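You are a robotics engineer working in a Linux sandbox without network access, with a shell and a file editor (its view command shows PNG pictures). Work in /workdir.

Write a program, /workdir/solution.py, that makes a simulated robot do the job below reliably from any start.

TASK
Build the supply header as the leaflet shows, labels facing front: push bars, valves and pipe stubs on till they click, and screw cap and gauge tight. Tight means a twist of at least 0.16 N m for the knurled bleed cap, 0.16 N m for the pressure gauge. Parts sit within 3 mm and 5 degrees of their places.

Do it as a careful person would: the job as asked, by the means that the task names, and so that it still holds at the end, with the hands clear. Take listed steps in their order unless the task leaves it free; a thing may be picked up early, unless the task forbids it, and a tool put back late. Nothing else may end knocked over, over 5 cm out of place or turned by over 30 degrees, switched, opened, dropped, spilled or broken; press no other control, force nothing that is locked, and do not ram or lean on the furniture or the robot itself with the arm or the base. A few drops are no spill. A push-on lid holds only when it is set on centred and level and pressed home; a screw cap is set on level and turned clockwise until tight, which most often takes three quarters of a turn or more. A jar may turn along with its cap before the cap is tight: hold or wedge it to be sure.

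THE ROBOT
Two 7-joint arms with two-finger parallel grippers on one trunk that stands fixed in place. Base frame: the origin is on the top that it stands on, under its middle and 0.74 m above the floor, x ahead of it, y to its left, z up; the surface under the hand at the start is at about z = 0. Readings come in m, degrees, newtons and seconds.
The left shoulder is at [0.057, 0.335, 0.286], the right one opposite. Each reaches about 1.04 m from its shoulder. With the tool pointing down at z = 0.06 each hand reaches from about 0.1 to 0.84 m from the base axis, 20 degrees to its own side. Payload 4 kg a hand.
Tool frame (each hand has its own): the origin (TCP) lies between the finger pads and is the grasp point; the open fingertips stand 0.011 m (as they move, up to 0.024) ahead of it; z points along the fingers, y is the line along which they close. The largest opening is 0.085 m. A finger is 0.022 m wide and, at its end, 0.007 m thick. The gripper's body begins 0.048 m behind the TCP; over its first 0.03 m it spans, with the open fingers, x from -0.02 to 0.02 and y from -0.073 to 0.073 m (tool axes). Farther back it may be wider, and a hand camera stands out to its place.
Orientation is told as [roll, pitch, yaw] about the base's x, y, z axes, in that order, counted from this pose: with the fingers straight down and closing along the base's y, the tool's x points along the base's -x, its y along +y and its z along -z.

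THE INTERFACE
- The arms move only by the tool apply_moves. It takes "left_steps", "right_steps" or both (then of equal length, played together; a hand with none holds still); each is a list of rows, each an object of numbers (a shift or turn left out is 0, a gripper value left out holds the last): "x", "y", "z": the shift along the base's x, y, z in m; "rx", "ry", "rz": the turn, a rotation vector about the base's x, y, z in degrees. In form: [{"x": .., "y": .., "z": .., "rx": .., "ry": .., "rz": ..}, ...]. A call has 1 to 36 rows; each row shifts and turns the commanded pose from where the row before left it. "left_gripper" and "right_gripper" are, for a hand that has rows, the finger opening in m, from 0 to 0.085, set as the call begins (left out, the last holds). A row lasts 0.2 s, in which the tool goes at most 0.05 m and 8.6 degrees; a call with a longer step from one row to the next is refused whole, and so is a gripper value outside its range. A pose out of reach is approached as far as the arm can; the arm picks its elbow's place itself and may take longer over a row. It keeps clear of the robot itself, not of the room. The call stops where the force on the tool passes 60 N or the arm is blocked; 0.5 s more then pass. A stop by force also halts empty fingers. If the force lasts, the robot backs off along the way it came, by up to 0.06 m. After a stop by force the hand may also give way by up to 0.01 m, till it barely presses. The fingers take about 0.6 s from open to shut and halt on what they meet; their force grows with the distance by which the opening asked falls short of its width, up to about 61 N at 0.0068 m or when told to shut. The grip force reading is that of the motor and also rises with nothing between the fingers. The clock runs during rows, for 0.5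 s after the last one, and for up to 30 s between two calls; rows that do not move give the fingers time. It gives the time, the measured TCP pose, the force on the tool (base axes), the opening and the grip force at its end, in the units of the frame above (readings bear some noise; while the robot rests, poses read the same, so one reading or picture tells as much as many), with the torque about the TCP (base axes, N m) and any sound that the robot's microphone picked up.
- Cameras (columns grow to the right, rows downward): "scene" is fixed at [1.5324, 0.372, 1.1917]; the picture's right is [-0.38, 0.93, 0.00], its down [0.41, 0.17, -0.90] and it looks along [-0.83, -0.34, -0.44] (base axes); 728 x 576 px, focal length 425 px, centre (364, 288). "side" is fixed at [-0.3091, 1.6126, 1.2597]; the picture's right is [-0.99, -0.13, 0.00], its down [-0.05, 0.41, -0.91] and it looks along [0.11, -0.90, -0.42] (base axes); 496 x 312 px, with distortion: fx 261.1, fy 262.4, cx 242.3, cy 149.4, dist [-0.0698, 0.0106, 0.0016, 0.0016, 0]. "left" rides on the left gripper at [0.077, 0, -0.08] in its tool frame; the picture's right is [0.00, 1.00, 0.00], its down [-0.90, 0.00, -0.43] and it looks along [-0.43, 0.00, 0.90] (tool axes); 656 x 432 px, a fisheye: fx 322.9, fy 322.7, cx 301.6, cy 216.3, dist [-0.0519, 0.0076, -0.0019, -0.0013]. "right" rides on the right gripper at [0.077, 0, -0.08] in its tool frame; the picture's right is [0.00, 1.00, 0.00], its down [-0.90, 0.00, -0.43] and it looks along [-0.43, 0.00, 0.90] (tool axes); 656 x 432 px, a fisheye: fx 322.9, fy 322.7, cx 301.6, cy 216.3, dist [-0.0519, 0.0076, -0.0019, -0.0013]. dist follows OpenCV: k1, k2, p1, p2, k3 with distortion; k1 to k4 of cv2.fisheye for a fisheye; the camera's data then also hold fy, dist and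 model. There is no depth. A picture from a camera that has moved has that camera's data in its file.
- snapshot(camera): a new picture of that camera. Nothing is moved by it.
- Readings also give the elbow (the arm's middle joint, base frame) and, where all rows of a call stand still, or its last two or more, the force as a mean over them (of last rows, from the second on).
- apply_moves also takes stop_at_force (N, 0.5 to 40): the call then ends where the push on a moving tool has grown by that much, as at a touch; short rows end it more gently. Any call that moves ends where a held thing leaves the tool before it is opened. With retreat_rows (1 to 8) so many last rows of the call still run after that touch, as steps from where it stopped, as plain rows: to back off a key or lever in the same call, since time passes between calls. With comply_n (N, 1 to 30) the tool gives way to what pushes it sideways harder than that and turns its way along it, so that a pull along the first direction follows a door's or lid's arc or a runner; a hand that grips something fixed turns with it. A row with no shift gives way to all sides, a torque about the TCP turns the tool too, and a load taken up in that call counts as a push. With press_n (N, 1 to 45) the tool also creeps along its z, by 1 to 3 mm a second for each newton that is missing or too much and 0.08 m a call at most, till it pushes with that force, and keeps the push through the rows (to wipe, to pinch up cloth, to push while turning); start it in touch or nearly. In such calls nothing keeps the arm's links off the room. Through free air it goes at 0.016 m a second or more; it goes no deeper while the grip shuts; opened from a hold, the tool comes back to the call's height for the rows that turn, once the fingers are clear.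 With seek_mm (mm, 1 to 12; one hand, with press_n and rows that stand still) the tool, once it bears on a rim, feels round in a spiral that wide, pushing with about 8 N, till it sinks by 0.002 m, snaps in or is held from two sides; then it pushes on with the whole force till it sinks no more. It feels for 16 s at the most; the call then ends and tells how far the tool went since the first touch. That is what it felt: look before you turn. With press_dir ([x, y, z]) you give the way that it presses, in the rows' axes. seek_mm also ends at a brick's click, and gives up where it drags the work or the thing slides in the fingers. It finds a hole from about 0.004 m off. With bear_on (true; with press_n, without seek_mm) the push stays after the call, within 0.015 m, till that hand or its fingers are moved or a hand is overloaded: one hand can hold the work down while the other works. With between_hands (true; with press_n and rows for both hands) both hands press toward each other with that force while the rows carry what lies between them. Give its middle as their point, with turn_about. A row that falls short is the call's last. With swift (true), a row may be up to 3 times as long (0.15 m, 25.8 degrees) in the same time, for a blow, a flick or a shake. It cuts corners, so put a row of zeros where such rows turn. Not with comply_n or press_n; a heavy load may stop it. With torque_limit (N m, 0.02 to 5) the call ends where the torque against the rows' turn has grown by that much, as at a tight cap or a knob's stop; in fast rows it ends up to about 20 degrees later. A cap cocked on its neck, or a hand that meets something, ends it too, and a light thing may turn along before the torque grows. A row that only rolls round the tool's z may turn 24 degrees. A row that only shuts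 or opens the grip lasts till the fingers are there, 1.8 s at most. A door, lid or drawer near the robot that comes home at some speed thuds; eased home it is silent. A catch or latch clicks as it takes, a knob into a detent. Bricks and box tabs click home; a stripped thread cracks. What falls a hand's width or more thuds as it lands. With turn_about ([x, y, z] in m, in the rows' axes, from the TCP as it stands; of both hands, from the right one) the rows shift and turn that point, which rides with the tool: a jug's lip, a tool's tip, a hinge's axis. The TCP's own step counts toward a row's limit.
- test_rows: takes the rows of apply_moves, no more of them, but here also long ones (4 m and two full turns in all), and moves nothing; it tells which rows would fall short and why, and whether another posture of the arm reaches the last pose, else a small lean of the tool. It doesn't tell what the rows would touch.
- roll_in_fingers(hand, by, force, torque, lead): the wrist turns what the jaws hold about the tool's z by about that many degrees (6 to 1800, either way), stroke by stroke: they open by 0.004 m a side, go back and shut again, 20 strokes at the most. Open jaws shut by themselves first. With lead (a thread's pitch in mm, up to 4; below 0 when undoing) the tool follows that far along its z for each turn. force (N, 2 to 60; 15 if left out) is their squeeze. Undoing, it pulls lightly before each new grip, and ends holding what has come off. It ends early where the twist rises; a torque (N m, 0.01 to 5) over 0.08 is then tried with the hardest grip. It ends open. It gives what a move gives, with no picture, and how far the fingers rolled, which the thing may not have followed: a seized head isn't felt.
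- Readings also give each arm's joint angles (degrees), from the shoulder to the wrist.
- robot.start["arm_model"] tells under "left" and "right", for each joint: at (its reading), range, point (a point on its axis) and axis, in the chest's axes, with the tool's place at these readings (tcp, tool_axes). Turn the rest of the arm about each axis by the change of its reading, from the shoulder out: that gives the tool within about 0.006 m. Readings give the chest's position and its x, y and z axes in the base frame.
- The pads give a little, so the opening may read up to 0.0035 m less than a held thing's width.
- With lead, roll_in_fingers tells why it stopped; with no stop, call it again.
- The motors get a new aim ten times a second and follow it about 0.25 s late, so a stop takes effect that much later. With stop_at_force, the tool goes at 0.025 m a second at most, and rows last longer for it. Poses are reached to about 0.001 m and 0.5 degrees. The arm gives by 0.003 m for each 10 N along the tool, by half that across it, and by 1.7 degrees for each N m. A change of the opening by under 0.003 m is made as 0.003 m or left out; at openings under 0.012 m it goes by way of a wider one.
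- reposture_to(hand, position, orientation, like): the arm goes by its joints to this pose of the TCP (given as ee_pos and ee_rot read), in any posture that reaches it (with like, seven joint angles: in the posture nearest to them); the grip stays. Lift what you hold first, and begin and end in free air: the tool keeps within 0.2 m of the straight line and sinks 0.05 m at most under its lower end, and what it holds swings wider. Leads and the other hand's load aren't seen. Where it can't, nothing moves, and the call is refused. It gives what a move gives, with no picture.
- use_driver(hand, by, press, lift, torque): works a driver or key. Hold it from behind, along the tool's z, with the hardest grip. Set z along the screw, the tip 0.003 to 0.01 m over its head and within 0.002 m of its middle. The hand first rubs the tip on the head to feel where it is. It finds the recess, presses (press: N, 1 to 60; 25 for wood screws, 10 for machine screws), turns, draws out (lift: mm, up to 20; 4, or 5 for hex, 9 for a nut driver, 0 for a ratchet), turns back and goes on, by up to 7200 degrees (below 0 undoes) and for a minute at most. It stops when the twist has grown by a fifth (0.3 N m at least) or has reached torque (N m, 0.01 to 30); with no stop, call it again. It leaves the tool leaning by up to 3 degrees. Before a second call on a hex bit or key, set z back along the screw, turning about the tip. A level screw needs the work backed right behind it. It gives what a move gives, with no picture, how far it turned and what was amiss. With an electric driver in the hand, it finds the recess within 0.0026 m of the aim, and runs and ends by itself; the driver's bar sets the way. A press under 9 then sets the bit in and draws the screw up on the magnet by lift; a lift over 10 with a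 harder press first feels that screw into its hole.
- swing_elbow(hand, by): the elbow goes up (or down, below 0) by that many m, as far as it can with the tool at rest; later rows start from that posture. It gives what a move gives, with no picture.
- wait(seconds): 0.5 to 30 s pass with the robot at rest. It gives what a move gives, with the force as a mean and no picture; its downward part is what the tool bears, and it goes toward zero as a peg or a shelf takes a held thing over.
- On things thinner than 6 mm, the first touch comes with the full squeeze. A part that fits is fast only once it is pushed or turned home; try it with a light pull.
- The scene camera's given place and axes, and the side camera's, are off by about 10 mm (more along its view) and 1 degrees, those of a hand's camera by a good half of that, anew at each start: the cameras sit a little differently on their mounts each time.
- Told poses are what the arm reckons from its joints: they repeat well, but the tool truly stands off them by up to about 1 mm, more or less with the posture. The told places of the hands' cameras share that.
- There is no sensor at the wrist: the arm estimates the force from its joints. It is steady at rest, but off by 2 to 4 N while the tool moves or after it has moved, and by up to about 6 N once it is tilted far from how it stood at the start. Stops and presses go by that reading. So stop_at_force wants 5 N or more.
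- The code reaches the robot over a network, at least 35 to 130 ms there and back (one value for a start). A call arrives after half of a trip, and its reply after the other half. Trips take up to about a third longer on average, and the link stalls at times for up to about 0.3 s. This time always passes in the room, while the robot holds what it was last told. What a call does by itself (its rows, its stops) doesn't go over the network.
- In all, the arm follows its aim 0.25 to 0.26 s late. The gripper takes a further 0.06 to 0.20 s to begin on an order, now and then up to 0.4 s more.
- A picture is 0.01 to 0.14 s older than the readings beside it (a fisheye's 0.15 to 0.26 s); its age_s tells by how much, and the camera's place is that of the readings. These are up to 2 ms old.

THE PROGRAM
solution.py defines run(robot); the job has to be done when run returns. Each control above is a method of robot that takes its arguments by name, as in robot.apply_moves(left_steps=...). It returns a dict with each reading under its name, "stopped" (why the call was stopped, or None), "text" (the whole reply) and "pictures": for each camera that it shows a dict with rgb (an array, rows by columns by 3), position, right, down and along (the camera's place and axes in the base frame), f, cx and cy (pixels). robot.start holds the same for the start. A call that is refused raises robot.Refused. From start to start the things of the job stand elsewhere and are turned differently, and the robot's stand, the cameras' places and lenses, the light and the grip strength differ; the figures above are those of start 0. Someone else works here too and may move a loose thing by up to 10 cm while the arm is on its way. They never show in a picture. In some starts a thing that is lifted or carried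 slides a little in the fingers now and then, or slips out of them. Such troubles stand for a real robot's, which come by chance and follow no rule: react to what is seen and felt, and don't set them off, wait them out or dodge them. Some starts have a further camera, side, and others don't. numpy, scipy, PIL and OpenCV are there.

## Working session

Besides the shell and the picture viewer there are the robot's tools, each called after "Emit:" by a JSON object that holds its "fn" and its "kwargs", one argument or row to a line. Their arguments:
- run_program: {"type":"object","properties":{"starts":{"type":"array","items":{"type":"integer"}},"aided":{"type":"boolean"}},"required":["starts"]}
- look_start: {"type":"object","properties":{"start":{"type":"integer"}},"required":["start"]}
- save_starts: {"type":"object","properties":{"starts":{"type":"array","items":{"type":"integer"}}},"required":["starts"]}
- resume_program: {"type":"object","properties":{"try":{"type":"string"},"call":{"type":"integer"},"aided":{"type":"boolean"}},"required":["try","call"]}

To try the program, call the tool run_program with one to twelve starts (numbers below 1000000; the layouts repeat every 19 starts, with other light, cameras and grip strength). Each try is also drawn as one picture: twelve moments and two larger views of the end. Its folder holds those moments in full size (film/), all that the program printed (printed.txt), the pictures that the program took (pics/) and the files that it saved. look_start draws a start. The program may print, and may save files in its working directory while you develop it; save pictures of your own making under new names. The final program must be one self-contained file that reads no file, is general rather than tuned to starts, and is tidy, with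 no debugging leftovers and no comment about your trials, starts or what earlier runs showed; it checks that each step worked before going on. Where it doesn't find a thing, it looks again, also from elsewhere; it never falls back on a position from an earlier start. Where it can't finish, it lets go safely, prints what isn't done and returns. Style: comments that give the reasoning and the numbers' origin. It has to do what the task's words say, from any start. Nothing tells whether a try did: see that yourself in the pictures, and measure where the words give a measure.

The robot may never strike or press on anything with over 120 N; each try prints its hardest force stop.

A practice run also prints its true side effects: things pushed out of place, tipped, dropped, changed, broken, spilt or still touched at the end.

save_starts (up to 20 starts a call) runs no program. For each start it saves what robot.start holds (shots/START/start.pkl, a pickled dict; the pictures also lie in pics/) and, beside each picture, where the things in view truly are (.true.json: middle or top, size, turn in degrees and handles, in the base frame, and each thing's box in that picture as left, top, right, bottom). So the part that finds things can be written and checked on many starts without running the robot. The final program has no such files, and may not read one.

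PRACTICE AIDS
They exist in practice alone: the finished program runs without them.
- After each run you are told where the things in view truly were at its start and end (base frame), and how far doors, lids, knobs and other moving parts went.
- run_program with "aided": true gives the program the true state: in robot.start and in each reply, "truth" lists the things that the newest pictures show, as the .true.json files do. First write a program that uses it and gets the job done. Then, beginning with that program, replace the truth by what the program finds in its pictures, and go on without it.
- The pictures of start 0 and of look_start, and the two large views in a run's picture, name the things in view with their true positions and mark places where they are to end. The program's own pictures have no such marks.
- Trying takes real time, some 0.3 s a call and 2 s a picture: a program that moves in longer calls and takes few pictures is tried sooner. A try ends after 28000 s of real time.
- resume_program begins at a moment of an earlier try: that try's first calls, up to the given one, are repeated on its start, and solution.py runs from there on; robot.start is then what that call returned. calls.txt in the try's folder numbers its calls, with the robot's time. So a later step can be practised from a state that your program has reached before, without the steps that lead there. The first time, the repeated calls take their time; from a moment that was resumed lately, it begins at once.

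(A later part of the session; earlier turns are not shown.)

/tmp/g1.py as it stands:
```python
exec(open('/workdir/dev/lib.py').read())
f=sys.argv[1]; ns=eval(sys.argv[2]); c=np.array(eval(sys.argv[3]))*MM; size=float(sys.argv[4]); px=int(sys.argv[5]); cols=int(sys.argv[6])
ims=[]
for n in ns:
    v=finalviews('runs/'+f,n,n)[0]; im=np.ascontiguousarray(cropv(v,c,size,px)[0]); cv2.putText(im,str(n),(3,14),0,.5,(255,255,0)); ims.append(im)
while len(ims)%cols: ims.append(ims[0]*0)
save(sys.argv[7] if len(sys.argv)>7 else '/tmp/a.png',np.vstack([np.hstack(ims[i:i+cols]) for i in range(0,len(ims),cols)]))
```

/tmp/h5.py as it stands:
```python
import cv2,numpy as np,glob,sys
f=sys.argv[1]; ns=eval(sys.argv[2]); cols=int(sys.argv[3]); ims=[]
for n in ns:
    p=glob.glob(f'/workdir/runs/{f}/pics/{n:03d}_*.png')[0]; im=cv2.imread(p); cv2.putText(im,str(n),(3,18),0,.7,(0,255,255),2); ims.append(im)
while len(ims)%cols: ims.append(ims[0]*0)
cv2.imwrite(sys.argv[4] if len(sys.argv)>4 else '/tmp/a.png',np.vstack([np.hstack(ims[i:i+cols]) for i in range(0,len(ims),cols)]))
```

View /workdir/runs/028_start277/film.png

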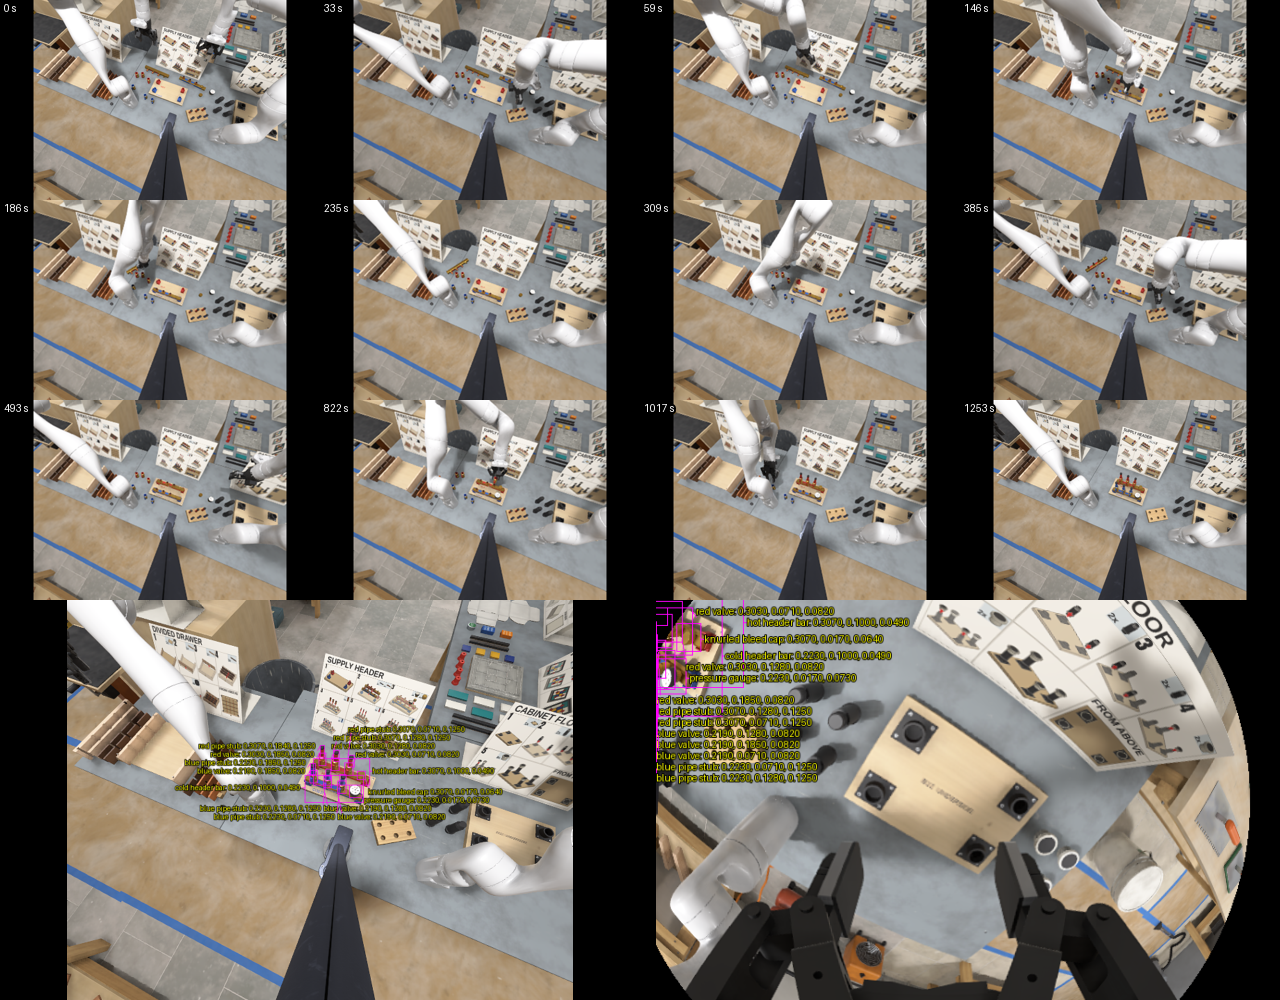

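```bash
cd /workdir; python3 /tmp/h5.py 028_start277 "[93,101,110,123,189,199]" 2 /tmp/a.png; sed -n 78,112p runs/028_start277/calls.txt | tr '\n' ';'; echo; echo; sed -n 160,186p runs/028_start277/calls.txt | tr '\n' ';'; echo; grep -n snapshot runs/028_start277/calls.txt | cut -d: -f2 | cut -d' ' -f1 | tr '\n' ' '
```

```text
78 157.1 s snapshot;79 161.9 s apply_moves;80 163.0 s apply_moves;81 164.7 s apply_moves;82 164.9 s test_rows;83 169.0 s apply_moves;84 170.0 s wait;85 170.1 s snapshot;86 171.1 s apply_moves;87 172.3 s apply_moves;88 173.7 s apply_moves;89 175.5 s apply_moves;90 176.0 s test_rows;91 180.1 s apply_moves;92 181.2 s wait;93 181.2 s snapshot;94 185.7 s apply_moves;95 186.7 s apply_moves;96 187.6 s apply_moves;97 188.4 s apply_moves;98 189.4 s apply_moves;99 191.8 s apply_moves;100 198.2 s reposture_to;101 198.2 s test_rows;102 199.8 s apply_moves;103 200.8 s wait;104 200.9 s snapshot;105 200.9 s test_rows;106 204.7 s apply_moves;107 205.7 s wait;108 205.8 s snapshot;109 205.9 s test_rows;110 209.2 s apply_moves;111 210.3 s wait;112 210.3 s snapshot;

160 298.0 s apply_moves;161 298.1 s test_rows;162 303.7 s apply_moves;163 304.7 s wait;164 304.8 s snapshot;165 308.9 s apply_moves;166 310.0 s apply_moves;167 314.7 s apply_moves;168 315.6 s apply_moves;169 317.1 s apply_moves;170 317.2 s test_rows;171 321.6 s apply_moves;172 322.6 s wait;173 322.7 s snapshot;174 322.8 s test_rows;175 325.7 s apply_moves;176 326.8 s wait;177 326.8 s snapshot;178 326.9 s test_rows;179 330.8 s apply_moves;180 331.8 s wait;181 331.9 s snapshot;182 332.0 s test_rows;183 334.1 s apply_moves;184 335.2 s wait;185 335.2 s snapshot;186 335.3 s test_rows;
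7 11 15 19 23 27 33 37 41 45 49 55 59 66 74 78 85 93 104 108 112 116 120 124 128 134 138 142 146 150 154 158 164 173 177 181 185 189 193 201 205 209 213 217 221 227 234 242 249 257 261 265 269 273 277 281 287 291 295 299 303 307 311 315 322 332 336 343 353 357 364 375 379 383 390 400 404 411 421 425 432 442 446 453 463 467 474 484 488 495 505 512 519 529 535 542 552 556 563 573 580 587 597 601 608 618 
```

View /tmp/a.png

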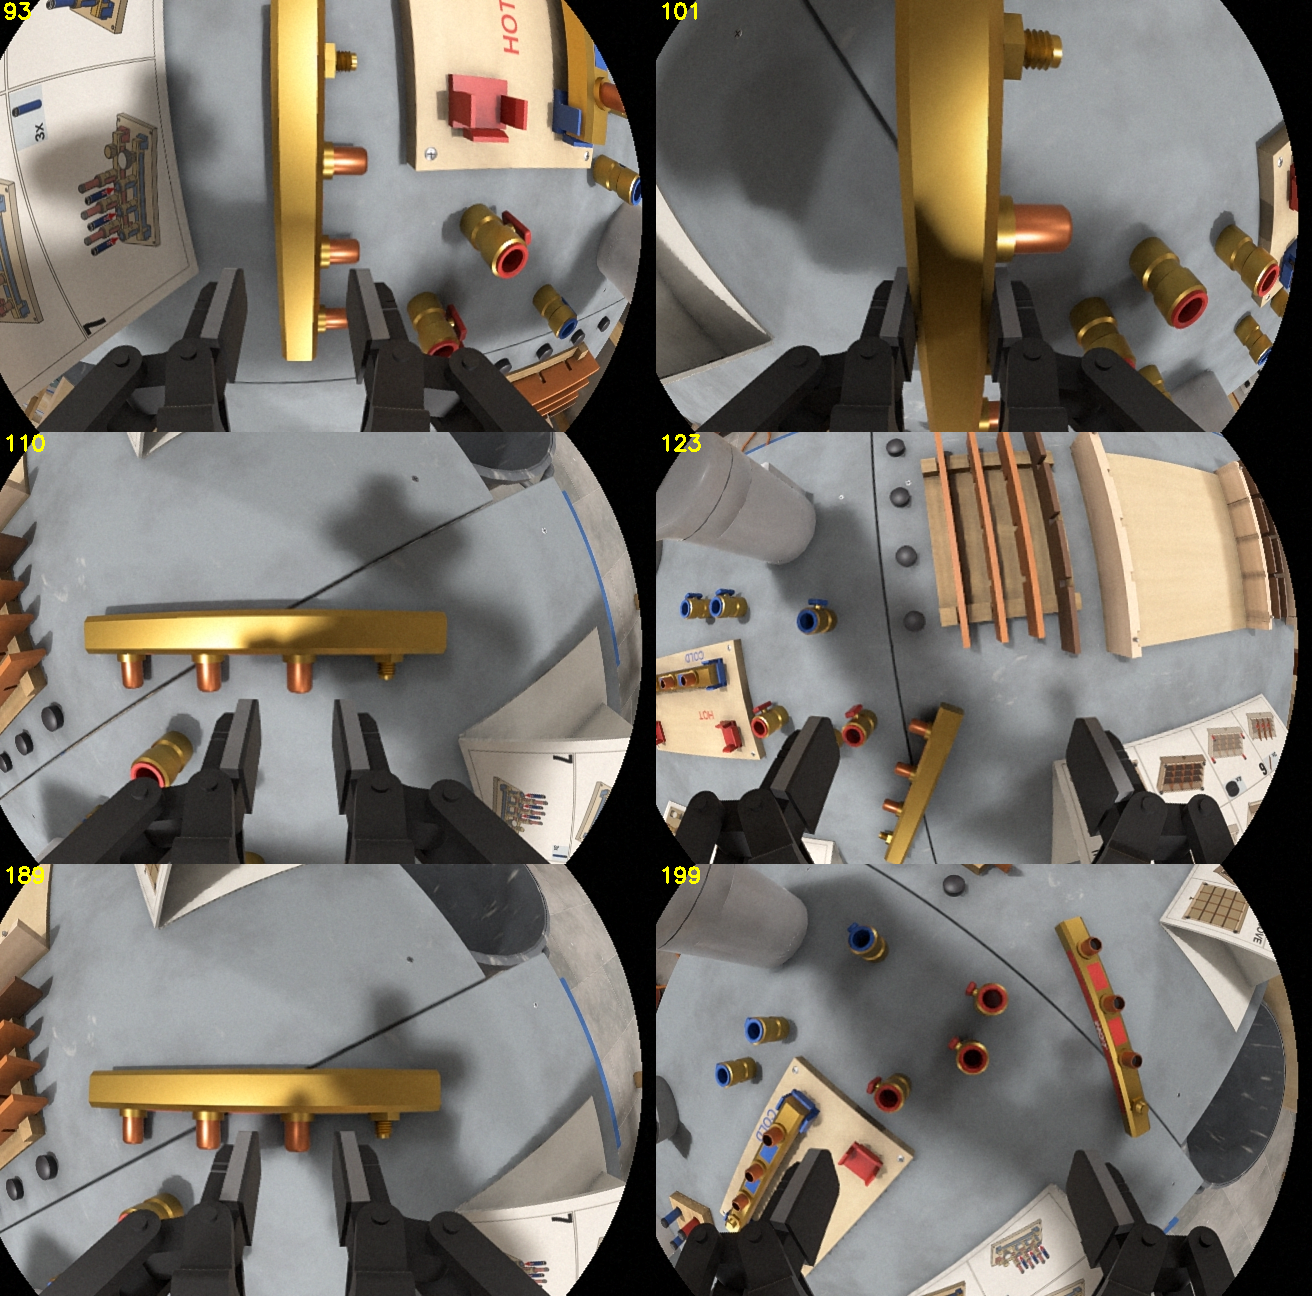

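```bash
cd /workdir; export OMP_NUM_THREADS=1 OPENBLAS_NUM_THREADS=1
python3 /tmp/g1.py 028_start273 "[461,482,504]" "[265,310,100]" .26 420 3 /tmp/a.png
python3 /tmp/h5.py 028_start271 "[141,148,161,165,178,182]" 2 /tmp/b.png
cat runs/028_start278/calls.txt | grep -v -E "test_rows|wait" | awk '{printf "%s:%s:%s ", $1,$2,substr($4,1,4)}' | fold -w 200; echo; head -3 runs/028_start278/calls.txt; grep -v -E "^[0-9]+ [0-9.]+ s [a-z_]+$" runs/028_start27[78]/calls.txt | head
```

```text
2:7.5:appl 4:8.9:appl 6:10.0:snap 8:11.9:appl 10:13.0:snap 12:17.6:appl 14:18.7:snap 16:20.5:appl 18:21.6:snap 20:25.4:appl 22:26.5:snap 24:28.4:appl 26:29.4:snap 28:35.7:appl 30:39.1:appl 32:40.2:sna
p 34:43.2:appl 36:44.3:snap 38:48.6:appl 40:49.6:snap 42:51.9:appl 44:53.0:snap 46:57.0:appl 48:58.0:snap 50:61.1:appl 52:62.2:snap 54:95.6:appl 56:96.7:snap 57:100.8:appl 58:101.9:appl 59:102.9:appl 
61:105.8:appl 63:106.9:snap 64:108.2:appl 65:109.4:appl 66:111.3:appl 67:113.4:appl 68:115.2:appl 69:117.0:appl 71:118.1:snap 73:127.3:appl 74:128.8:appl 76:135.3:appl 78:136.4:snap 79:140.3:appl 80:1
41.5:appl 81:142.5:appl 83:145.9:appl 85:147.0:snap 86:148.4:appl 87:149.6:appl 88:151.2:appl 89:153.3:appl 90:155.1:appl 91:156.9:appl 93:157.9:snap 95:162.0:appl 97:163.1:snap 98:167.0:appl 99:169.1
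:appl 100:170.0:appl 102:172.9:appl 104:174.0:snap 105:175.3:appl 106:176.5:appl 107:177.9:appl 108:179.2:appl 109:243.9:roll 110:271.2:roll 111:272.1:appl 112:273.9:appl 114:275.0:snap 116:280.5:appl
 118:281.6:snap 119:285.6:appl 120:286.6:appl 121:287.5:appl 123:290.0:appl 125:291.1:snap 126:292.5:appl 127:293.4:appl 128:294.6:appl 129:297.8:appl 130:298.6:appl 131:299.9:appl 132:362.3:roll 133:
388.3:roll 134:389.6:appl 135:391.3:appl 137:392.4:snap 139:400.3:appl 141:404.8:appl 143:405.9:snap 144:409.9:appl 145:411.1:appl 146:412.0:appl 148:414.9:appl 150:416.0:snap 151:417.6:appl 152:418.7
:appl 153:420.0:appl 154:422.2:appl 155:423.6:appl 156:425.3:appl 158:431.7:appl 160:432.7:snap 162:435.1:appl 164:436.2:snap 166:441.4:appl 168:442.5:snap 169:446.4:appl 170:447.5:appl 171:448.6:appl
 173:451.7:appl 175:452.8:snap 176:454.3:appl 177:455.4:appl 178:456.8:appl 179:459.0:appl 180:461.1:appl 181:462.7:appl 182:464.5:appl 184:470.0:appl 186:471.1:snap 187:486.7:appl 188:496.8:repo 190:
499.2:appl 192:500.3:snap 193:504.2:appl 194:505.3:appl 195:506.3:appl 197:514.0:appl 199:515.1:snap 200:516.2:appl 201:517.6:appl 202:518.7:appl 203:520.5:appl 205:524.5:appl 207:525.7:snap 208:530.1
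:appl 209:531.2:appl 210:532.2:appl 212:537.7:appl 214:538.8:snap 215:540.3:appl 216:541.3:appl 217:542.7:appl 218:544.9:appl 219:546.6:appl 220:548.4:appl 222:549.9:appl 224:551.0:snap 226:553.4:appl
 228:554.5:snap 230:563.1:appl 232:564.2:snap 233:568.3:appl 234:569.5:appl 235:570.4:appl 237:573.5:appl 239:574.6:snap 240:576.2:appl 241:577.1:appl 242:579.0:appl 243:581.1:appl 244:582.5:appl 245:
584.3:appl 247:589.6:appl 249:590.7:snap 251:597.5:appl 253:598.6:snap 254:602.6:appl 255:603.8:appl 256:604.8:appl 258:609.1:appl 260:610.2:snap 261:611.8:appl 262:612.8:appl 263:614.6:appl 264:616.8
:appl 265:618.3:appl 266:620.1:appl 268:623.8:appl 270:624.9:snap 272:631.0:appl 274:632.1:snap 275:636.1:appl 276:637.3:appl 277:638.2:appl 279:642.1:appl 281:643.2:snap 282:644.8:appl 283:645.7:appl
 284:647.6:appl 285:649.8:appl 286:651.1:appl 287:652.9:appl 289:657.2:appl 291:658.3:snap 293:668.5:appl 295:669.6:snap 296:673.7:appl 297:674.8:appl 298:676.0:appl 300:679.6:appl 302:680.7:snap 303:
682.3:appl 304:683.3:appl 305:684.6:appl 306:686.8:appl 307:688.2:appl 308:689.9:appl 310:696.2:appl 312:697.3:snap 314:705.3:appl 316:706.4:snap 317:710.2:appl 318:711.4:appl 319:712.3:appl 321:716.0
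:appl 323:717.1:snap 324:718.7:appl 325:719.9:appl 326:721.3:appl 327:723.5:appl 328:725.0:appl 329:726.8:appl 331:733.3:appl 333:734.4:snap 335:754.1:appl 336:756.6:appl 338:757.7:snap 339:761.7:appl
 340:763.3:appl 341:764.3:appl 343:769.0:appl 345:770.1:snap 346:771.1:appl 347:772.6:appl 348:773.7:appl 349:775.5:appl 351:789.1:appl 353:790.2:snap 354:794.6:appl 355:795.8:appl 356:796.9:appl 358:
802.8:appl 360:803.9:snap 361:804.9:appl 362:806.1:appl 363:807.5:appl 364:809.2:appl 365:812.6:appl 366:821.0:repo 368:823.0:appl 370:824.1:snap 371:828.7:appl 372:829.8:appl 373:830.8:appl 375:835.7
:appl 377:836.8:snap 378:838.5:appl 379:839.6:appl 380:841.1:appl 381:843.2:appl 382:845.2:appl 383:847.0:appl 385:848.3:appl 387:849.4:snap 389:855.7:appl 391:856.8:snap 392:860.6:appl 393:861.8:appl
 394:862.7:appl 396:867.0:appl 398:868.1:snap 399:869.9:appl 400:870.9:appl 401:871.9:appl 402:879.6:appl 403:880.4:appl 404:881.3:appl 405:883.1:appl 406:885.2:appl 407:894.7:repo 409:896.3:appl 411:
897.4:snap 413:903.6:appl 415:904.7:snap 416:908.5:appl 417:909.4:appl 418:910.4:appl 420:915.3:appl 422:916.4:snap 423:918.1:appl 424:919.1:appl 425:920.9:appl 426:923.0:appl 427:924.4:appl 428:926.2
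:appl 430:931.7:appl 432:932.8:snap 434:939.2:appl 436:940.3:snap 437:944.3:appl 438:945.5:appl 439:946.4:appl 441:951.1:appl 443:952.2:snap 444:954.1:appl 445:955.1:appl 446:956.9:appl 447:959.1:appl
 448:960.5:appl 449:962.2:appl 451:967.7:appl 453:968.8:snap 455:975.3:appl 
1 3.2 s test_rows
2 7.5 s apply_moves
3 7.6 s test_rows
```

View /tmp/a.png

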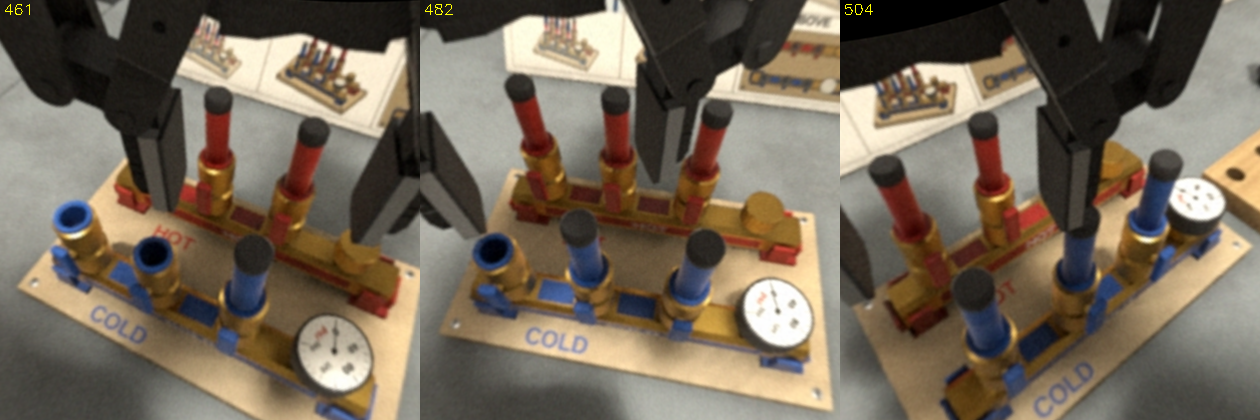

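View /tmp/b.png

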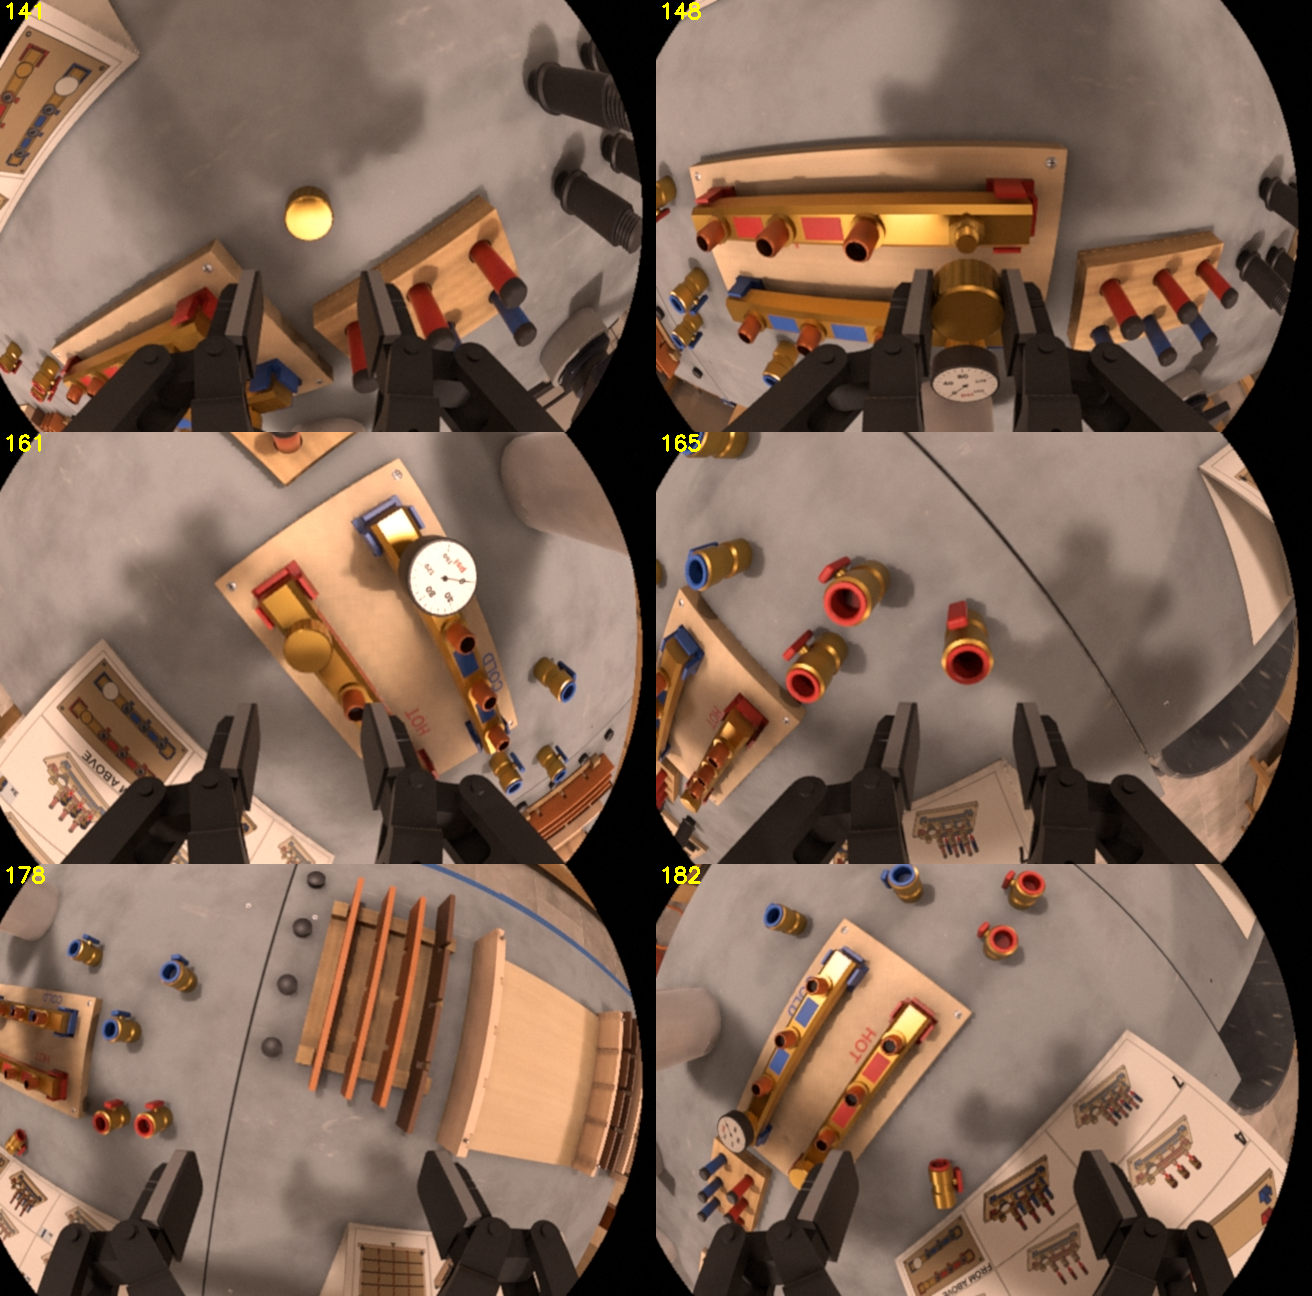

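```bash
cd /workdir; cat > solution.py <<'EOF'
def run(robot):
    print(robot.start["text"])
EOF
```

```text
(no output)
```

Emit:
{"fn": "resume_program", "kwargs": {
  "try": "028_start277",
  "call": 95
}}

```text
start 277: the program ran to its end; ended at 187 s after 0 calls; force stops 0; side effects: wj hot is still touched; picture: runs/029_start277/film.png
truly, at the start (base frame, m): hot header bar middle [0.4, 0.266, 0.013], turned -95.0 degrees; cold header bar middle [0.414, -0.062, 0.025], turned -97.0 degrees; knurled bleed cap middle [0.334, -0.159, 0.009], turned 177.0 degrees; pressure gauge middle [0.386, -0.236, 0.018], turned -93.0 degrees; red valve middle [0.285, 0.287, 0.027], turned -70.0 degrees; red valve middle [0.318, 0.36, 0.027], turned -86.0 degrees; red valve middle [0.298, 0.407, 0.027], turned -81.0 degrees; red pipe stub middle [0.153, -0.114, 0.041], turned -58.0 degrees; red pipe stub middle [0.179, -0.157, 0.041], turned -58.0 degrees; red pipe stub middle [0.206, -0.199, 0.041], turned -58.0 degrees; blue valve middle [0.129, 0.184, 0.027], turned -69.0 degrees; blue valve middle [0.14, 0.25, 0.027], turned -77.0 degrees; blue valve middle [0.179, 0.381, 0.027], turned -101.0 degrees; blue pipe stub middle [0.11, -0.141, 0.041], turned -58.0 degrees; blue pipe stub middle [0.137, -0.183, 0.041], turned -58.0 degrees; blue pipe stub middle [0.163, -0.226, 0.041], turned -58.0 degrees
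truly, at the end (base frame, m): hot header bar middle [0.392, 0.439, 0.013], turned -30.0 degrees; cold header bar middle [0.223, 0.1, 0.049], turned -90.0 degrees; knurled bleed cap middle [0.334, -0.159, 0.009], turned 177.0 degrees; pressure gauge middle [0.386, -0.236, 0.018], turned -93.0 degrees; red valve middle [0.285, 0.287, 0.027], turned -70.0 degrees; red valve middle [0.318, 0.36, 0.027], turned -86.0 degrees; red valve middle [0.298, 0.407, 0.027], turned -81.0 degrees; red pipe stub middle [0.153, -0.114, 0.041], turned -58.0 degrees; red pipe stub middle [0.179, -0.157, 0.041], turned -58.0 degrees; red pipe stub middle [0.206, -0.199, 0.041], turned -58.0 degrees; blue valve middle [0.129, 0.184, 0.027], turned -69.0 degrees; blue valve middle [0.14, 0.25, 0.027], turned -77.0 degrees; blue valve middle [0.179, 0.381, 0.027], turned -101.0 degrees; blue pipe stub middle [0.11, -0.141, 0.041], turned -58.0 degrees; blue pipe stub middle [0.137, -0.183, 0.041], turned -58.0 degrees; blue pipe stub middle [0.163, -0.226, 0.041], turned -58.0 degrees
time: 186.7
left_ee_pos: [0.404, 0.4021, 0.0323]
left_ee_rot: [-0.1, 19.9, -119.9]
left_wrist_force: [-2.8, 0.1, 0.8]
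left_mean force: [-1.73, 1.23, -0.26]
left_torque: [-0.1, -0.23, 0.0]
left_grip_width: 0.0156
left_grasp_force: 55.9
left_joint angles: [28.4, 37.8, 33.8, 136.4, -62.8, 2.7, 0.2]
left_elbow: [0.2931, 0.2121, 0.616]
right_ee_pos: [0.3881, -0.4868, 0.3991]
right_ee_rot: [0.0, 0.1, -145.0]
right_wrist_force: [0.5, -0.5, -0.8]
right_mean force: [0.53, -0.51, -0.78]
right_torque: [-0.13, 0.03, -0.08]
right_grip_width: 0.0851
right_grasp_force: 0.0
right_joint angles: [-15.2, 6.5, 12.5, 82.7, -1.5, 90.9, 62.6]
right_elbow: [0.1058, -0.3482, 0.704]
left joints allow a turn about the tool's z of: [320.0, -200.0]
chest position: [0.0, -0.0001, 0.2858]
chest axes: [[1.0, 0.0, 0.0], [0.0, 1.0, 0.0], [0.0, 0.0, 1.0]]
head pan, tilt: [21.4, 68.8]
```

Emit:
{"fn": "resume_program", "kwargs": {
  "try": "028_start277",
  "call": 96
}}

```text
start 277: the program ran to its end; ended at 188 s after 0 calls; force stops 1, the hardest at 60 N; side effects: wj hot is still touched; picture: runs/030_start277/film.png
truly, at the start (base frame, m): hot header bar middle [0.4, 0.266, 0.013], turned -95.0 degrees; cold header bar middle [0.414, -0.062, 0.025], turned -97.0 degrees; knurled bleed cap middle [0.334, -0.159, 0.009], turned 177.0 degrees; pressure gauge middle [0.386, -0.236, 0.018], turned -93.0 degrees; red valve middle [0.285, 0.287, 0.027], turned -70.0 degrees; red valve middle [0.318, 0.36, 0.027], turned -86.0 degrees; red valve middle [0.298, 0.407, 0.027], turned -81.0 degrees; red pipe stub middle [0.153, -0.114, 0.041], turned -58.0 degrees; red pipe stub middle [0.179, -0.157, 0.041], turned -58.0 degrees; red pipe stub middle [0.206, -0.199, 0.041], turned -58.0 degrees; blue valve middle [0.129, 0.184, 0.027], turned -69.0 degrees; blue valve middle [0.14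, 0.25, 0.027], turned -77.0 degrees; blue valve middle [0.179, 0.381, 0.027], turned -101.0 degrees; blue pipe stub middle [0.11, -0.141, 0.041], turned -58.0 degrees; blue pipe stub middle [0.137, -0.183, 0.041], turned -58.0 degrees; blue pipe stub middle [0.163, -0.226, 0.041], turned -58.0 degrees
truly, at the end (base frame, m): hot header bar middle [0.394, 0.441, 0.012], turned -28.0 degrees; cold header bar middle [0.223, 0.1, 0.049], turned -90.0 degrees; knurled bleed cap middle [0.334, -0.159, 0.009], turned 177.0 degrees; pressure gauge middle [0.386, -0.236, 0.018], turned -93.0 degrees; red valve middle [0.285, 0.287, 0.027], turned -70.0 degrees; red valve middle [0.318, 0.36, 0.027], turned -86.0 degrees; red valve middle [0.298, 0.407, 0.027], turned -81.0 degrees; red pipe stub middle [0.153, -0.114, 0.041], turned -58.0 degrees; red pipe stub middle [0.179, -0.157, 0.041], turned -58.0 degrees; red pipe stub middle [0.206, -0.199, 0.041], turned -58.0 degrees; blue valve middle [0.129, 0.184, 0.027], turned -69.0 degrees; blue valve middle [0.14, 0.25, 0.027], turned -77.0 degrees; blue valve middle [0.179, 0.381, 0.027], turned -101.0 degrees; blue pipe stub middle [0.11, -0.141, 0.041], turned -58.0 degrees; blue pipe stub middle [0.137, -0.183, 0.041], turned -58.0 degrees; blue pipe stub middle [0.163, -0.226, 0.041], turned -58.0 degrees
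time: 187.6
left_ee_pos: [0.4057, 0.4019, 0.0384]
left_ee_rot: [0.5, 17.8, -119.7]
left_wrist_force: [-3.9, 0.5, 4.3]
left_torque: [-0.16, -0.26, -0.11]
left_grip_width: 0.0
left_grasp_force: 46.1
left_joint angles: [30.5, 37.6, 39.8, 135.7, -65.3, 8.8, 5.1]
left_elbow: [0.2869, 0.204, 0.6171]
right_ee_pos: [0.3882, -0.4869, 0.3991]
right_ee_rot: [-0.1, 0.1, -145.0]
right_wrist_force: [1.0, 0.1, 0.0]
right_torque: [-0.18, 0.13, -0.12]
right_grip_width: 0.0851
right_grasp_force: 0.0
right_joint angles: [-15.2, 6.5, 12.5, 82.7, -1.5, 90.9, 62.6]
right_elbow: [0.1063, -0.3479, 0.704]
left joints allow a turn about the tool's z of: [310.0, -200.0]
chest position: [0.0, -0.0001, 0.2858]
chest axes: [[1.0, 0.0, 0.0001], [0.0, 1.0, 0.0001], [-0.0001, -0.0001, 1.0]]
head pan, tilt: [21.4, 68.8]
stops so far: 1, the hardest at 60 N
stopped in row 3 (left hand): the force on the tool passed its limit at 60 N (the readings are from after the stop); the commanded pose is now the measured one
```

Emit:
{"fn": "resume_program", "kwargs": {
  "try": "028_start277",
  "call": 167
}}

```text
start 277: the program ran to its end; ended at 315 s after 0 calls; force stops 1, the hardest at 60 N; side effects: wj hot is still touched; wj vanity leaflet is still touched; picture: runs/031_start277/film.png
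truly, at the start (base frame, m): hot header bar middle [0.4, 0.266, 0.013], turned -95.0 degrees; cold header bar middle [0.414, -0.062, 0.025], turned -97.0 degrees; knurled bleed cap middle [0.334, -0.159, 0.009], turned 177.0 degrees; pressure gauge middle [0.386, -0.236, 0.018], turned -93.0 degrees; red valve middle [0.285, 0.287, 0.027], turned -70.0 degrees; red valve middle [0.318, 0.36, 0.027], turned -86.0 degrees; red valve middle [0.298, 0.407, 0.027], turned -81.0 degrees; red pipe stub middle [0.153, -0.114, 0.041], turned -58.0 degrees; red pipe stub middle [0.179, -0.157, 0.041], turned -58.0 degrees; red pipe stub middle [0.206, -0.199, 0.041], turned -58.0 degrees; blue valve middle [0.129, 0.184, 0.027], turned -69.0 degrees; blue valve middle [0.14, 0.25, 0.027], turned -77.0 degrees; blue valve middle [0.179, 0.381, 0.027], turned -101.0 degrees; blue pipe stub middle [0.11, -0.141, 0.041], turned -58.0 degrees; blue pipe stub middle [0.137, -0.183, 0.041], turned -58.0 degrees; blue pipe stub middle [0.163, -0.226, 0.041], turned -58.0 degrees
truly, at the end (base frame, m): hot header bar middle [0.411, 0.468, 0.031], turned -26.0 degrees; cold header bar middle [0.223, 0.1, 0.049], turned -90.0 degrees; knurled bleed cap middle [0.334, -0.159, 0.009], turned 177.0 degrees; pressure gauge middle [0.386, -0.236, 0.018], turned -93.0 degrees; red valve middle [0.285, 0.287, 0.027], turned -70.0 degrees; red valve middle [0.318, 0.36, 0.027], turned -86.0 degrees; red valve middle [0.298, 0.407, 0.027], turned -81.0 degrees; red pipe stub middle [0.153, -0.114, 0.041], turned -58.0 degrees; red pipe stub middle [0.179, -0.157, 0.041], turned -58.0 degrees; red pipe stub middle [0.206, -0.199, 0.041], turned -58.0 degrees; blue valve middle [0.129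, 0.184, 0.027], turned -69.0 degrees; blue valve middle [0.14, 0.25, 0.027], turned -77.0 degrees; blue valve middle [0.179, 0.381, 0.027], turned -101.0 degrees; blue pipe stub middle [0.11, -0.141, 0.041], turned -58.0 degrees; blue pipe stub middle [0.137, -0.183, 0.041], turned -58.0 degrees; blue pipe stub middle [0.163, -0.226, 0.041], turned -58.0 degrees
time: 314.7
left_ee_pos: [0.441, 0.4633, 0.0641]
left_ee_rot: [0.8, -40.7, -117.6]
left_wrist_force: [1.8, 2.4, -4.6]
left_torque: [-0.06, 0.35, -0.36]
left_grip_width: 0.0156
left_grasp_force: 56.0
left_joint angles: [-20.5, 57.1, 24.7, 81.1, -34.4, 88.2, -6.0]
left_elbow: [0.3899, 0.46, 0.5121]
right_ee_pos: [0.3889, -0.4867, 0.4009]
right_ee_rot: [0.0, 0.2, -145.1]
right_wrist_force: [0.6, 0.1, -1.4]
right_torque: [-0.17, 0.01, 0.05]
right_grip_width: 0.0851
right_grasp_force: 0.0
right_joint angles: [4.0, 6.9, 35.0, 82.9, -4.2, 91.4, 65.6]
right_elbow: [0.1143, -0.3329, 0.703]
left joints allow a turn about the tool's z of: [260.0, -190.0]
the left forearm leant on something, up to 37 N
chest position: [0.0, -0.0001, 0.2858]
chest axes: [[1.0, 0.0, -0.0001], [0.0, 1.0, -0.0001], [0.0001, 0.0001, 1.0]]
head pan, tilt: [21.4, 68.8]
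stops so far: 2, the hardest at 60 N
stopped in row 20 (left hand): the arm was blocked (hand on something outside); the commanded pose is now the measured one
```

Emit:
{"fn": "resume_program", "kwargs": {
  "try": "028_start278",
  "call": 404
}}

```text
start 278: the program ran to its end; ended at 881 s after 0 calls; force stops 1, the hardest at 60 N; side effects: none; picture: runs/032_start278/film.png
truly, at the start (base frame, m): hot header bar middle [0.417, 0.409, 0.025], turned -108.0 degrees; cold header bar middle [0.428, 0.111, 0.025], turned -87.0 degrees; knurled bleed cap middle [0.296, 0.048, 0.009], turned -120.0 degrees; pressure gauge middle [0.328, -0.028, 0.018], turned -122.0 degrees; red valve middle [0.313, 0.473, 0.012], turned -151.0 degrees; red valve middle [0.29, 0.545, 0.027], turned -80.0 degrees; red valve middle [0.314, 0.604, 0.027], turned -114.0 degrees; red pipe stub middle [0.189, 0.084, 0.041], turned -94.0 degrees; red pipe stub middle [0.186, 0.034, 0.041], turned -94.0 degrees; red pipe stub middle [0.182, -0.015, 0.041], turned -94.0 degrees; blue valve middle [0.111, 0.464, 0.012], turned 6.0 degrees; blue valve middle [0.133, 0.558, 0.027], turned -82.0 degrees; blue valve middle [0.225, 0.536, 0.027], turned -118.0 degrees; blue pipe stub middle [0.139, 0.088, 0.041], turned -94.0 degrees; blue pipe stub middle [0.136, 0.038, 0.041], turned -94.0 degrees; blue pipe stub middle [0.132, -0.012, 0.041], turned -94.0 degrees
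truly, at the end (base frame, m): hot header bar middle [0.307, 0.3, 0.049], turned -90.0 degrees; cold header bar middle [0.223, 0.3, 0.049], turned -90.0 degrees; knurled bleed cap middle [0.307, 0.217, 0.064], turned -121.0 degrees; pressure gauge middle [0.223, 0.217, 0.073], turned -120.0 degrees; red valve middle [0.302, 0.385, 0.082], turned -90.0 degrees; red valve middle [0.303, 0.271, 0.082], turned -90.0 degrees; red valve middle [0.302, 0.328, 0.082], turned -90.0 degrees; red pipe stub middle [0.307, 0.385, 0.125], turned -15.0 degrees; red pipe stub middle [0.307, 0.271, 0.125], turned -45.0 degrees; red pipe stub middle [0.307, 0.328, 0.125], turned -138.0 degrees; blue valve middle [0.218, 0.385, 0.082], turned -90.0 degrees; blue valve middle [0.218, 0.328, 0.082], turned -90.0 degrees; blue valve middle [0.218, 0.271, 0.082], turned -91.0 degrees; blue pipe stub middle [0.223, 0.272, 0.125], turned -8.0 degrees; blue pipe stub middle [0.136, 0.038, 0.041], turned -94.0 degrees; blue pipe stub middle [0.132, -0.012, 0.041], turned -94.0 degrees
time: 881.3
left_ee_pos: [0.2225, 0.2721, 0.1501]
left_ee_rot: [0.5, -9.9, 165.1]
left_wrist_force: [-0.5, 2.0, 0.1]
left_mean force: [-0.41, 1.64, 0.18]
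left_torque: [-0.52, -0.09, 0.03]
left_grip_width: 0.0288
left_grasp_force: 0.1
left_joint angles: [-43.4, 16.4, -71.5, 136.5, 16.9, 49.3, -26.0]
left_elbow: [0.1349, 0.4149, 0.6907]
right_ee_pos: [0.3905, -0.4862, 0.4008]
right_ee_rot: [-0.2, 0.0, -144.9]
right_wrist_force: [1.3, 0.1, 1.3]
right_mean force: [1.18, 0.03, 1.45]
right_torque: [0.08, 0.27, -0.37]
right_grip_width: 0.0393
right_grasp_force: 0.1
right_joint angles: [-11.7, 6.9, 16.3, 82.0, -2.0, 91.5, 62.9]
right_elbow: [0.1098, -0.3461, 0.7032]
left joints allow a turn about the tool's z of: [270.0, -170.0]
chest position: [0.0, -0.0001, 0.2857]
chest axes: [[1.0, 0.0, 0.0], [0.0, 1.0, 0.0], [0.0, 0.0, 1.0]]
head pan, tilt: [39.4, 62.1]
stops so far: 1, the hardest at 60 N
```

```bash
cd /workdir; cp dev/keep/solution_027.py solution.py; md5sum solution.py; ls -t runs | head -5
```

```text
fecc53d72cc8011fc82652e34ed73c15  solution.py
032_start278
031_start277
030_start277
029_start277
028_start277
```

```bash
cd /workdir; sed -n '/^def fingertip/,$p' src/p2_shapes.py; grep -n "hand_shape" src/*.py; python3 - <<'EOF'
import pickle,numpy as np
s=pickle.load(open('/workdir/shots/264/start.pkl','rb')); m=s['arm_model']['left']
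for k in ('at','range','point','axis','tcp'): print(k,np.round(m[k],3).tolist())
EOF
```

```text
def fingertip(opening):
    """How far the fingertips stand ahead of the TCP: they swing on links 57 mm long."""
    return (np.sqrt(57 ** 2 - (opening / MM / 2 - 5.5) ** 2) - 32.5) * MM


@functools.cache
def hand_shape(opening):
    """Gripper, camera and wrist in the tool's frame, for an opening in whole mm."""
    inner, tip = opening / 2, fingertip(opening * MM) / MM
    finger = [(11, inner, tip), (11, inner + 7.5, tip), (11, inner + 13, tip - 7), (11, inner + 13, tip - 38),
              (11, inner, tip - 38)]
    links = [(13, inner, tip - 38), (14, inner + 31, tip - 42), (17, 63 + opening / 15, -60 - opening / 4),
             (19, 45, -88), (19, 3, -72)]
    solids = [Solid([(face * x, side * y, z) for x, y, z in piece for face in (1, -1)], BLACK)
              for piece in (finger, links) for side in (1, -1)]
    palm = ((20, -47), (42, -80), (38, -100))
    solids.append(Solid([(x, side * y, z) for x in (-16, 16) for side in (1, -1) for y, z in palm], BLACK))
    wrist = [lathe([(-100, 78), (-310, 80)], BLACK), block((-56, -30), (-19, 19), (-119, -81), BLACK)]
    camera = [block((63, 100), (-20, 20), (-116, -80), BLACK), block((38, 85), (-30, 30), (-166, -100), BLACK)]
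    return Shape(solids + wrist + camera)


class Kind:
    """A sort of part: its shape, the colours that mark it, and the ways in which it can rest."""

    def __init__(self, name, shape, marks, rests, yaws, is_round=False):
        self.name, self.shape, self.marks, self.yaws, self.round = name, shape, marks, yaws, is_round
        self.colours = sorted({solid.colour for solid in shape.solids})
        # Each rest is its pose on a level top, with the middle over the origin.
        self.rests = []
        for rest in rests:
            middle, lowest = carry(rest, shape.middle), carry(rest, shape.corners)[:, 2].min()
            self.rests.append(shift(-middle[0], -middle[1], rest[2, 3] - lowest) @ rest)


class Part(Thing):
    def __init__(self, kind, pose):
        super().__init__(kind.shape, pose)
        self.kind = kind
        self.measured = True    # not so once it has been set down


STANDING, LYING, HEADFIRST = np.eye(4), turn("x", 90), turn("x", 180)
BOARD = Kind("board", board_shape(), (RED, BLUE), [STANDING], range(0, 360, 6))
RACK = Kind("rack", Shape([block((-47, 47), (-72, 72), (0, 24), WOOD)]), (), [STANDING], range(0, 180, 6))
BASES = (BOARD, RACK)
CAP = Kind("bleed cap", cap_shape(), (), [STANDING, LYING, HEADFIRST], range(0, 180, 20), is_round=True)
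GAUGE = Kind("gauge", gauge_shape(), (WHITE,), [STANDING, LYING, HEADFIRST], range(0, 360, 20), is_round=True)
BAR, VALVE, STUB = {}, {}, {}
for hue, word in ((RED, "red"), (BLUE, "blue")):
    BAR[hue] = Kind(word + " bar", bar_shape(hue), (COPPER, hue), [STANDING, turn("y", 90), turn("y", -90)],
                    range(0, 360, 4))
    # A lying valve mostly rolls till its handle touches the top, 22 degrees below level; it can also
    # lie on the handle, or stop on the way.
    VALVE[hue] = Kind(word + " valve", valve_shape(hue), (hue,),
                      [STANDING, *(LYING @ turn("z", roll) for roll in (22, 158, 90, -34, -90, -146)), HEADFIRST],
                      range(0, 360, 12))
    # The rack's holes are 19 mm deep.
    STUB[hue] = Kind(word + " stub", stub_shape(hue), (hue,), [STANDING, shift(0, 0, -19 * MM), LYING],
                     range(0, 360, 10), is_round=True)
src/p2_shapes.py:189:def hand_shape(opening):
src/p3_vision.py:51:        self.hand = [Thing(hand_shape(round(arm.opening / MM)), arm.pose)]
src/p6_plan.py:33:        hand, shut = (hand_shape(round(opening / MM)) for opening in (self.opening, self.width))
src/p6_plan.py:200:    points = np.vstack([hand_shape(85).skin, load])
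src/p6_plan.py:315:    relief, with_part, hand, moves = bench.relief(but=part), bench.relief(), hand_shape(0).skin, []
src/p7_work.py:235:            choices.append((abs(pitch) / 5 + crowding(relief, carry(raised(tool, 5 * MM), hand_shape(0).skin)), tool))
at [-3.22, 5.73, 21.22, 93.16, -2.09, 81.53, -155.37]
range [[-175.0, 175.0], [-126.0, 126.0], [-175.0, 175.0], [2.0, 145.0], [-175.0, 175.0], [-117.0, 117.0], [-175.0, 175.0]]
point [[0.06, 0.33, -0.128], [0.06, 0.335, 0.0], [0.08, 0.343, 0.209], [0.104, 0.338, 0.418], [0.294, 0.418, 0.387], [0.389, 0.462, 0.372], [0.389, 0.462, 0.204]]
axis [[0.0, 0.0, -1.0], [-0.056, 0.998, 0.0], [0.1, 0.006, 0.995], [-0.412, 0.91, 0.036], [0.899, 0.412, -0.148], [-0.417, 0.909, 0.0], [-0.0, -0.0, -1.0]]
tcp [0.389, 0.462, 0.062]
```

Emit:
{"fn": "save_starts", "kwargs": {
  "starts": [277]
}}

```text
shots/277: start.pkl, pics/000_scene.true.json, pics/000_right.true.json, pics/000_left.true.json, pics/000_side.true.json
```

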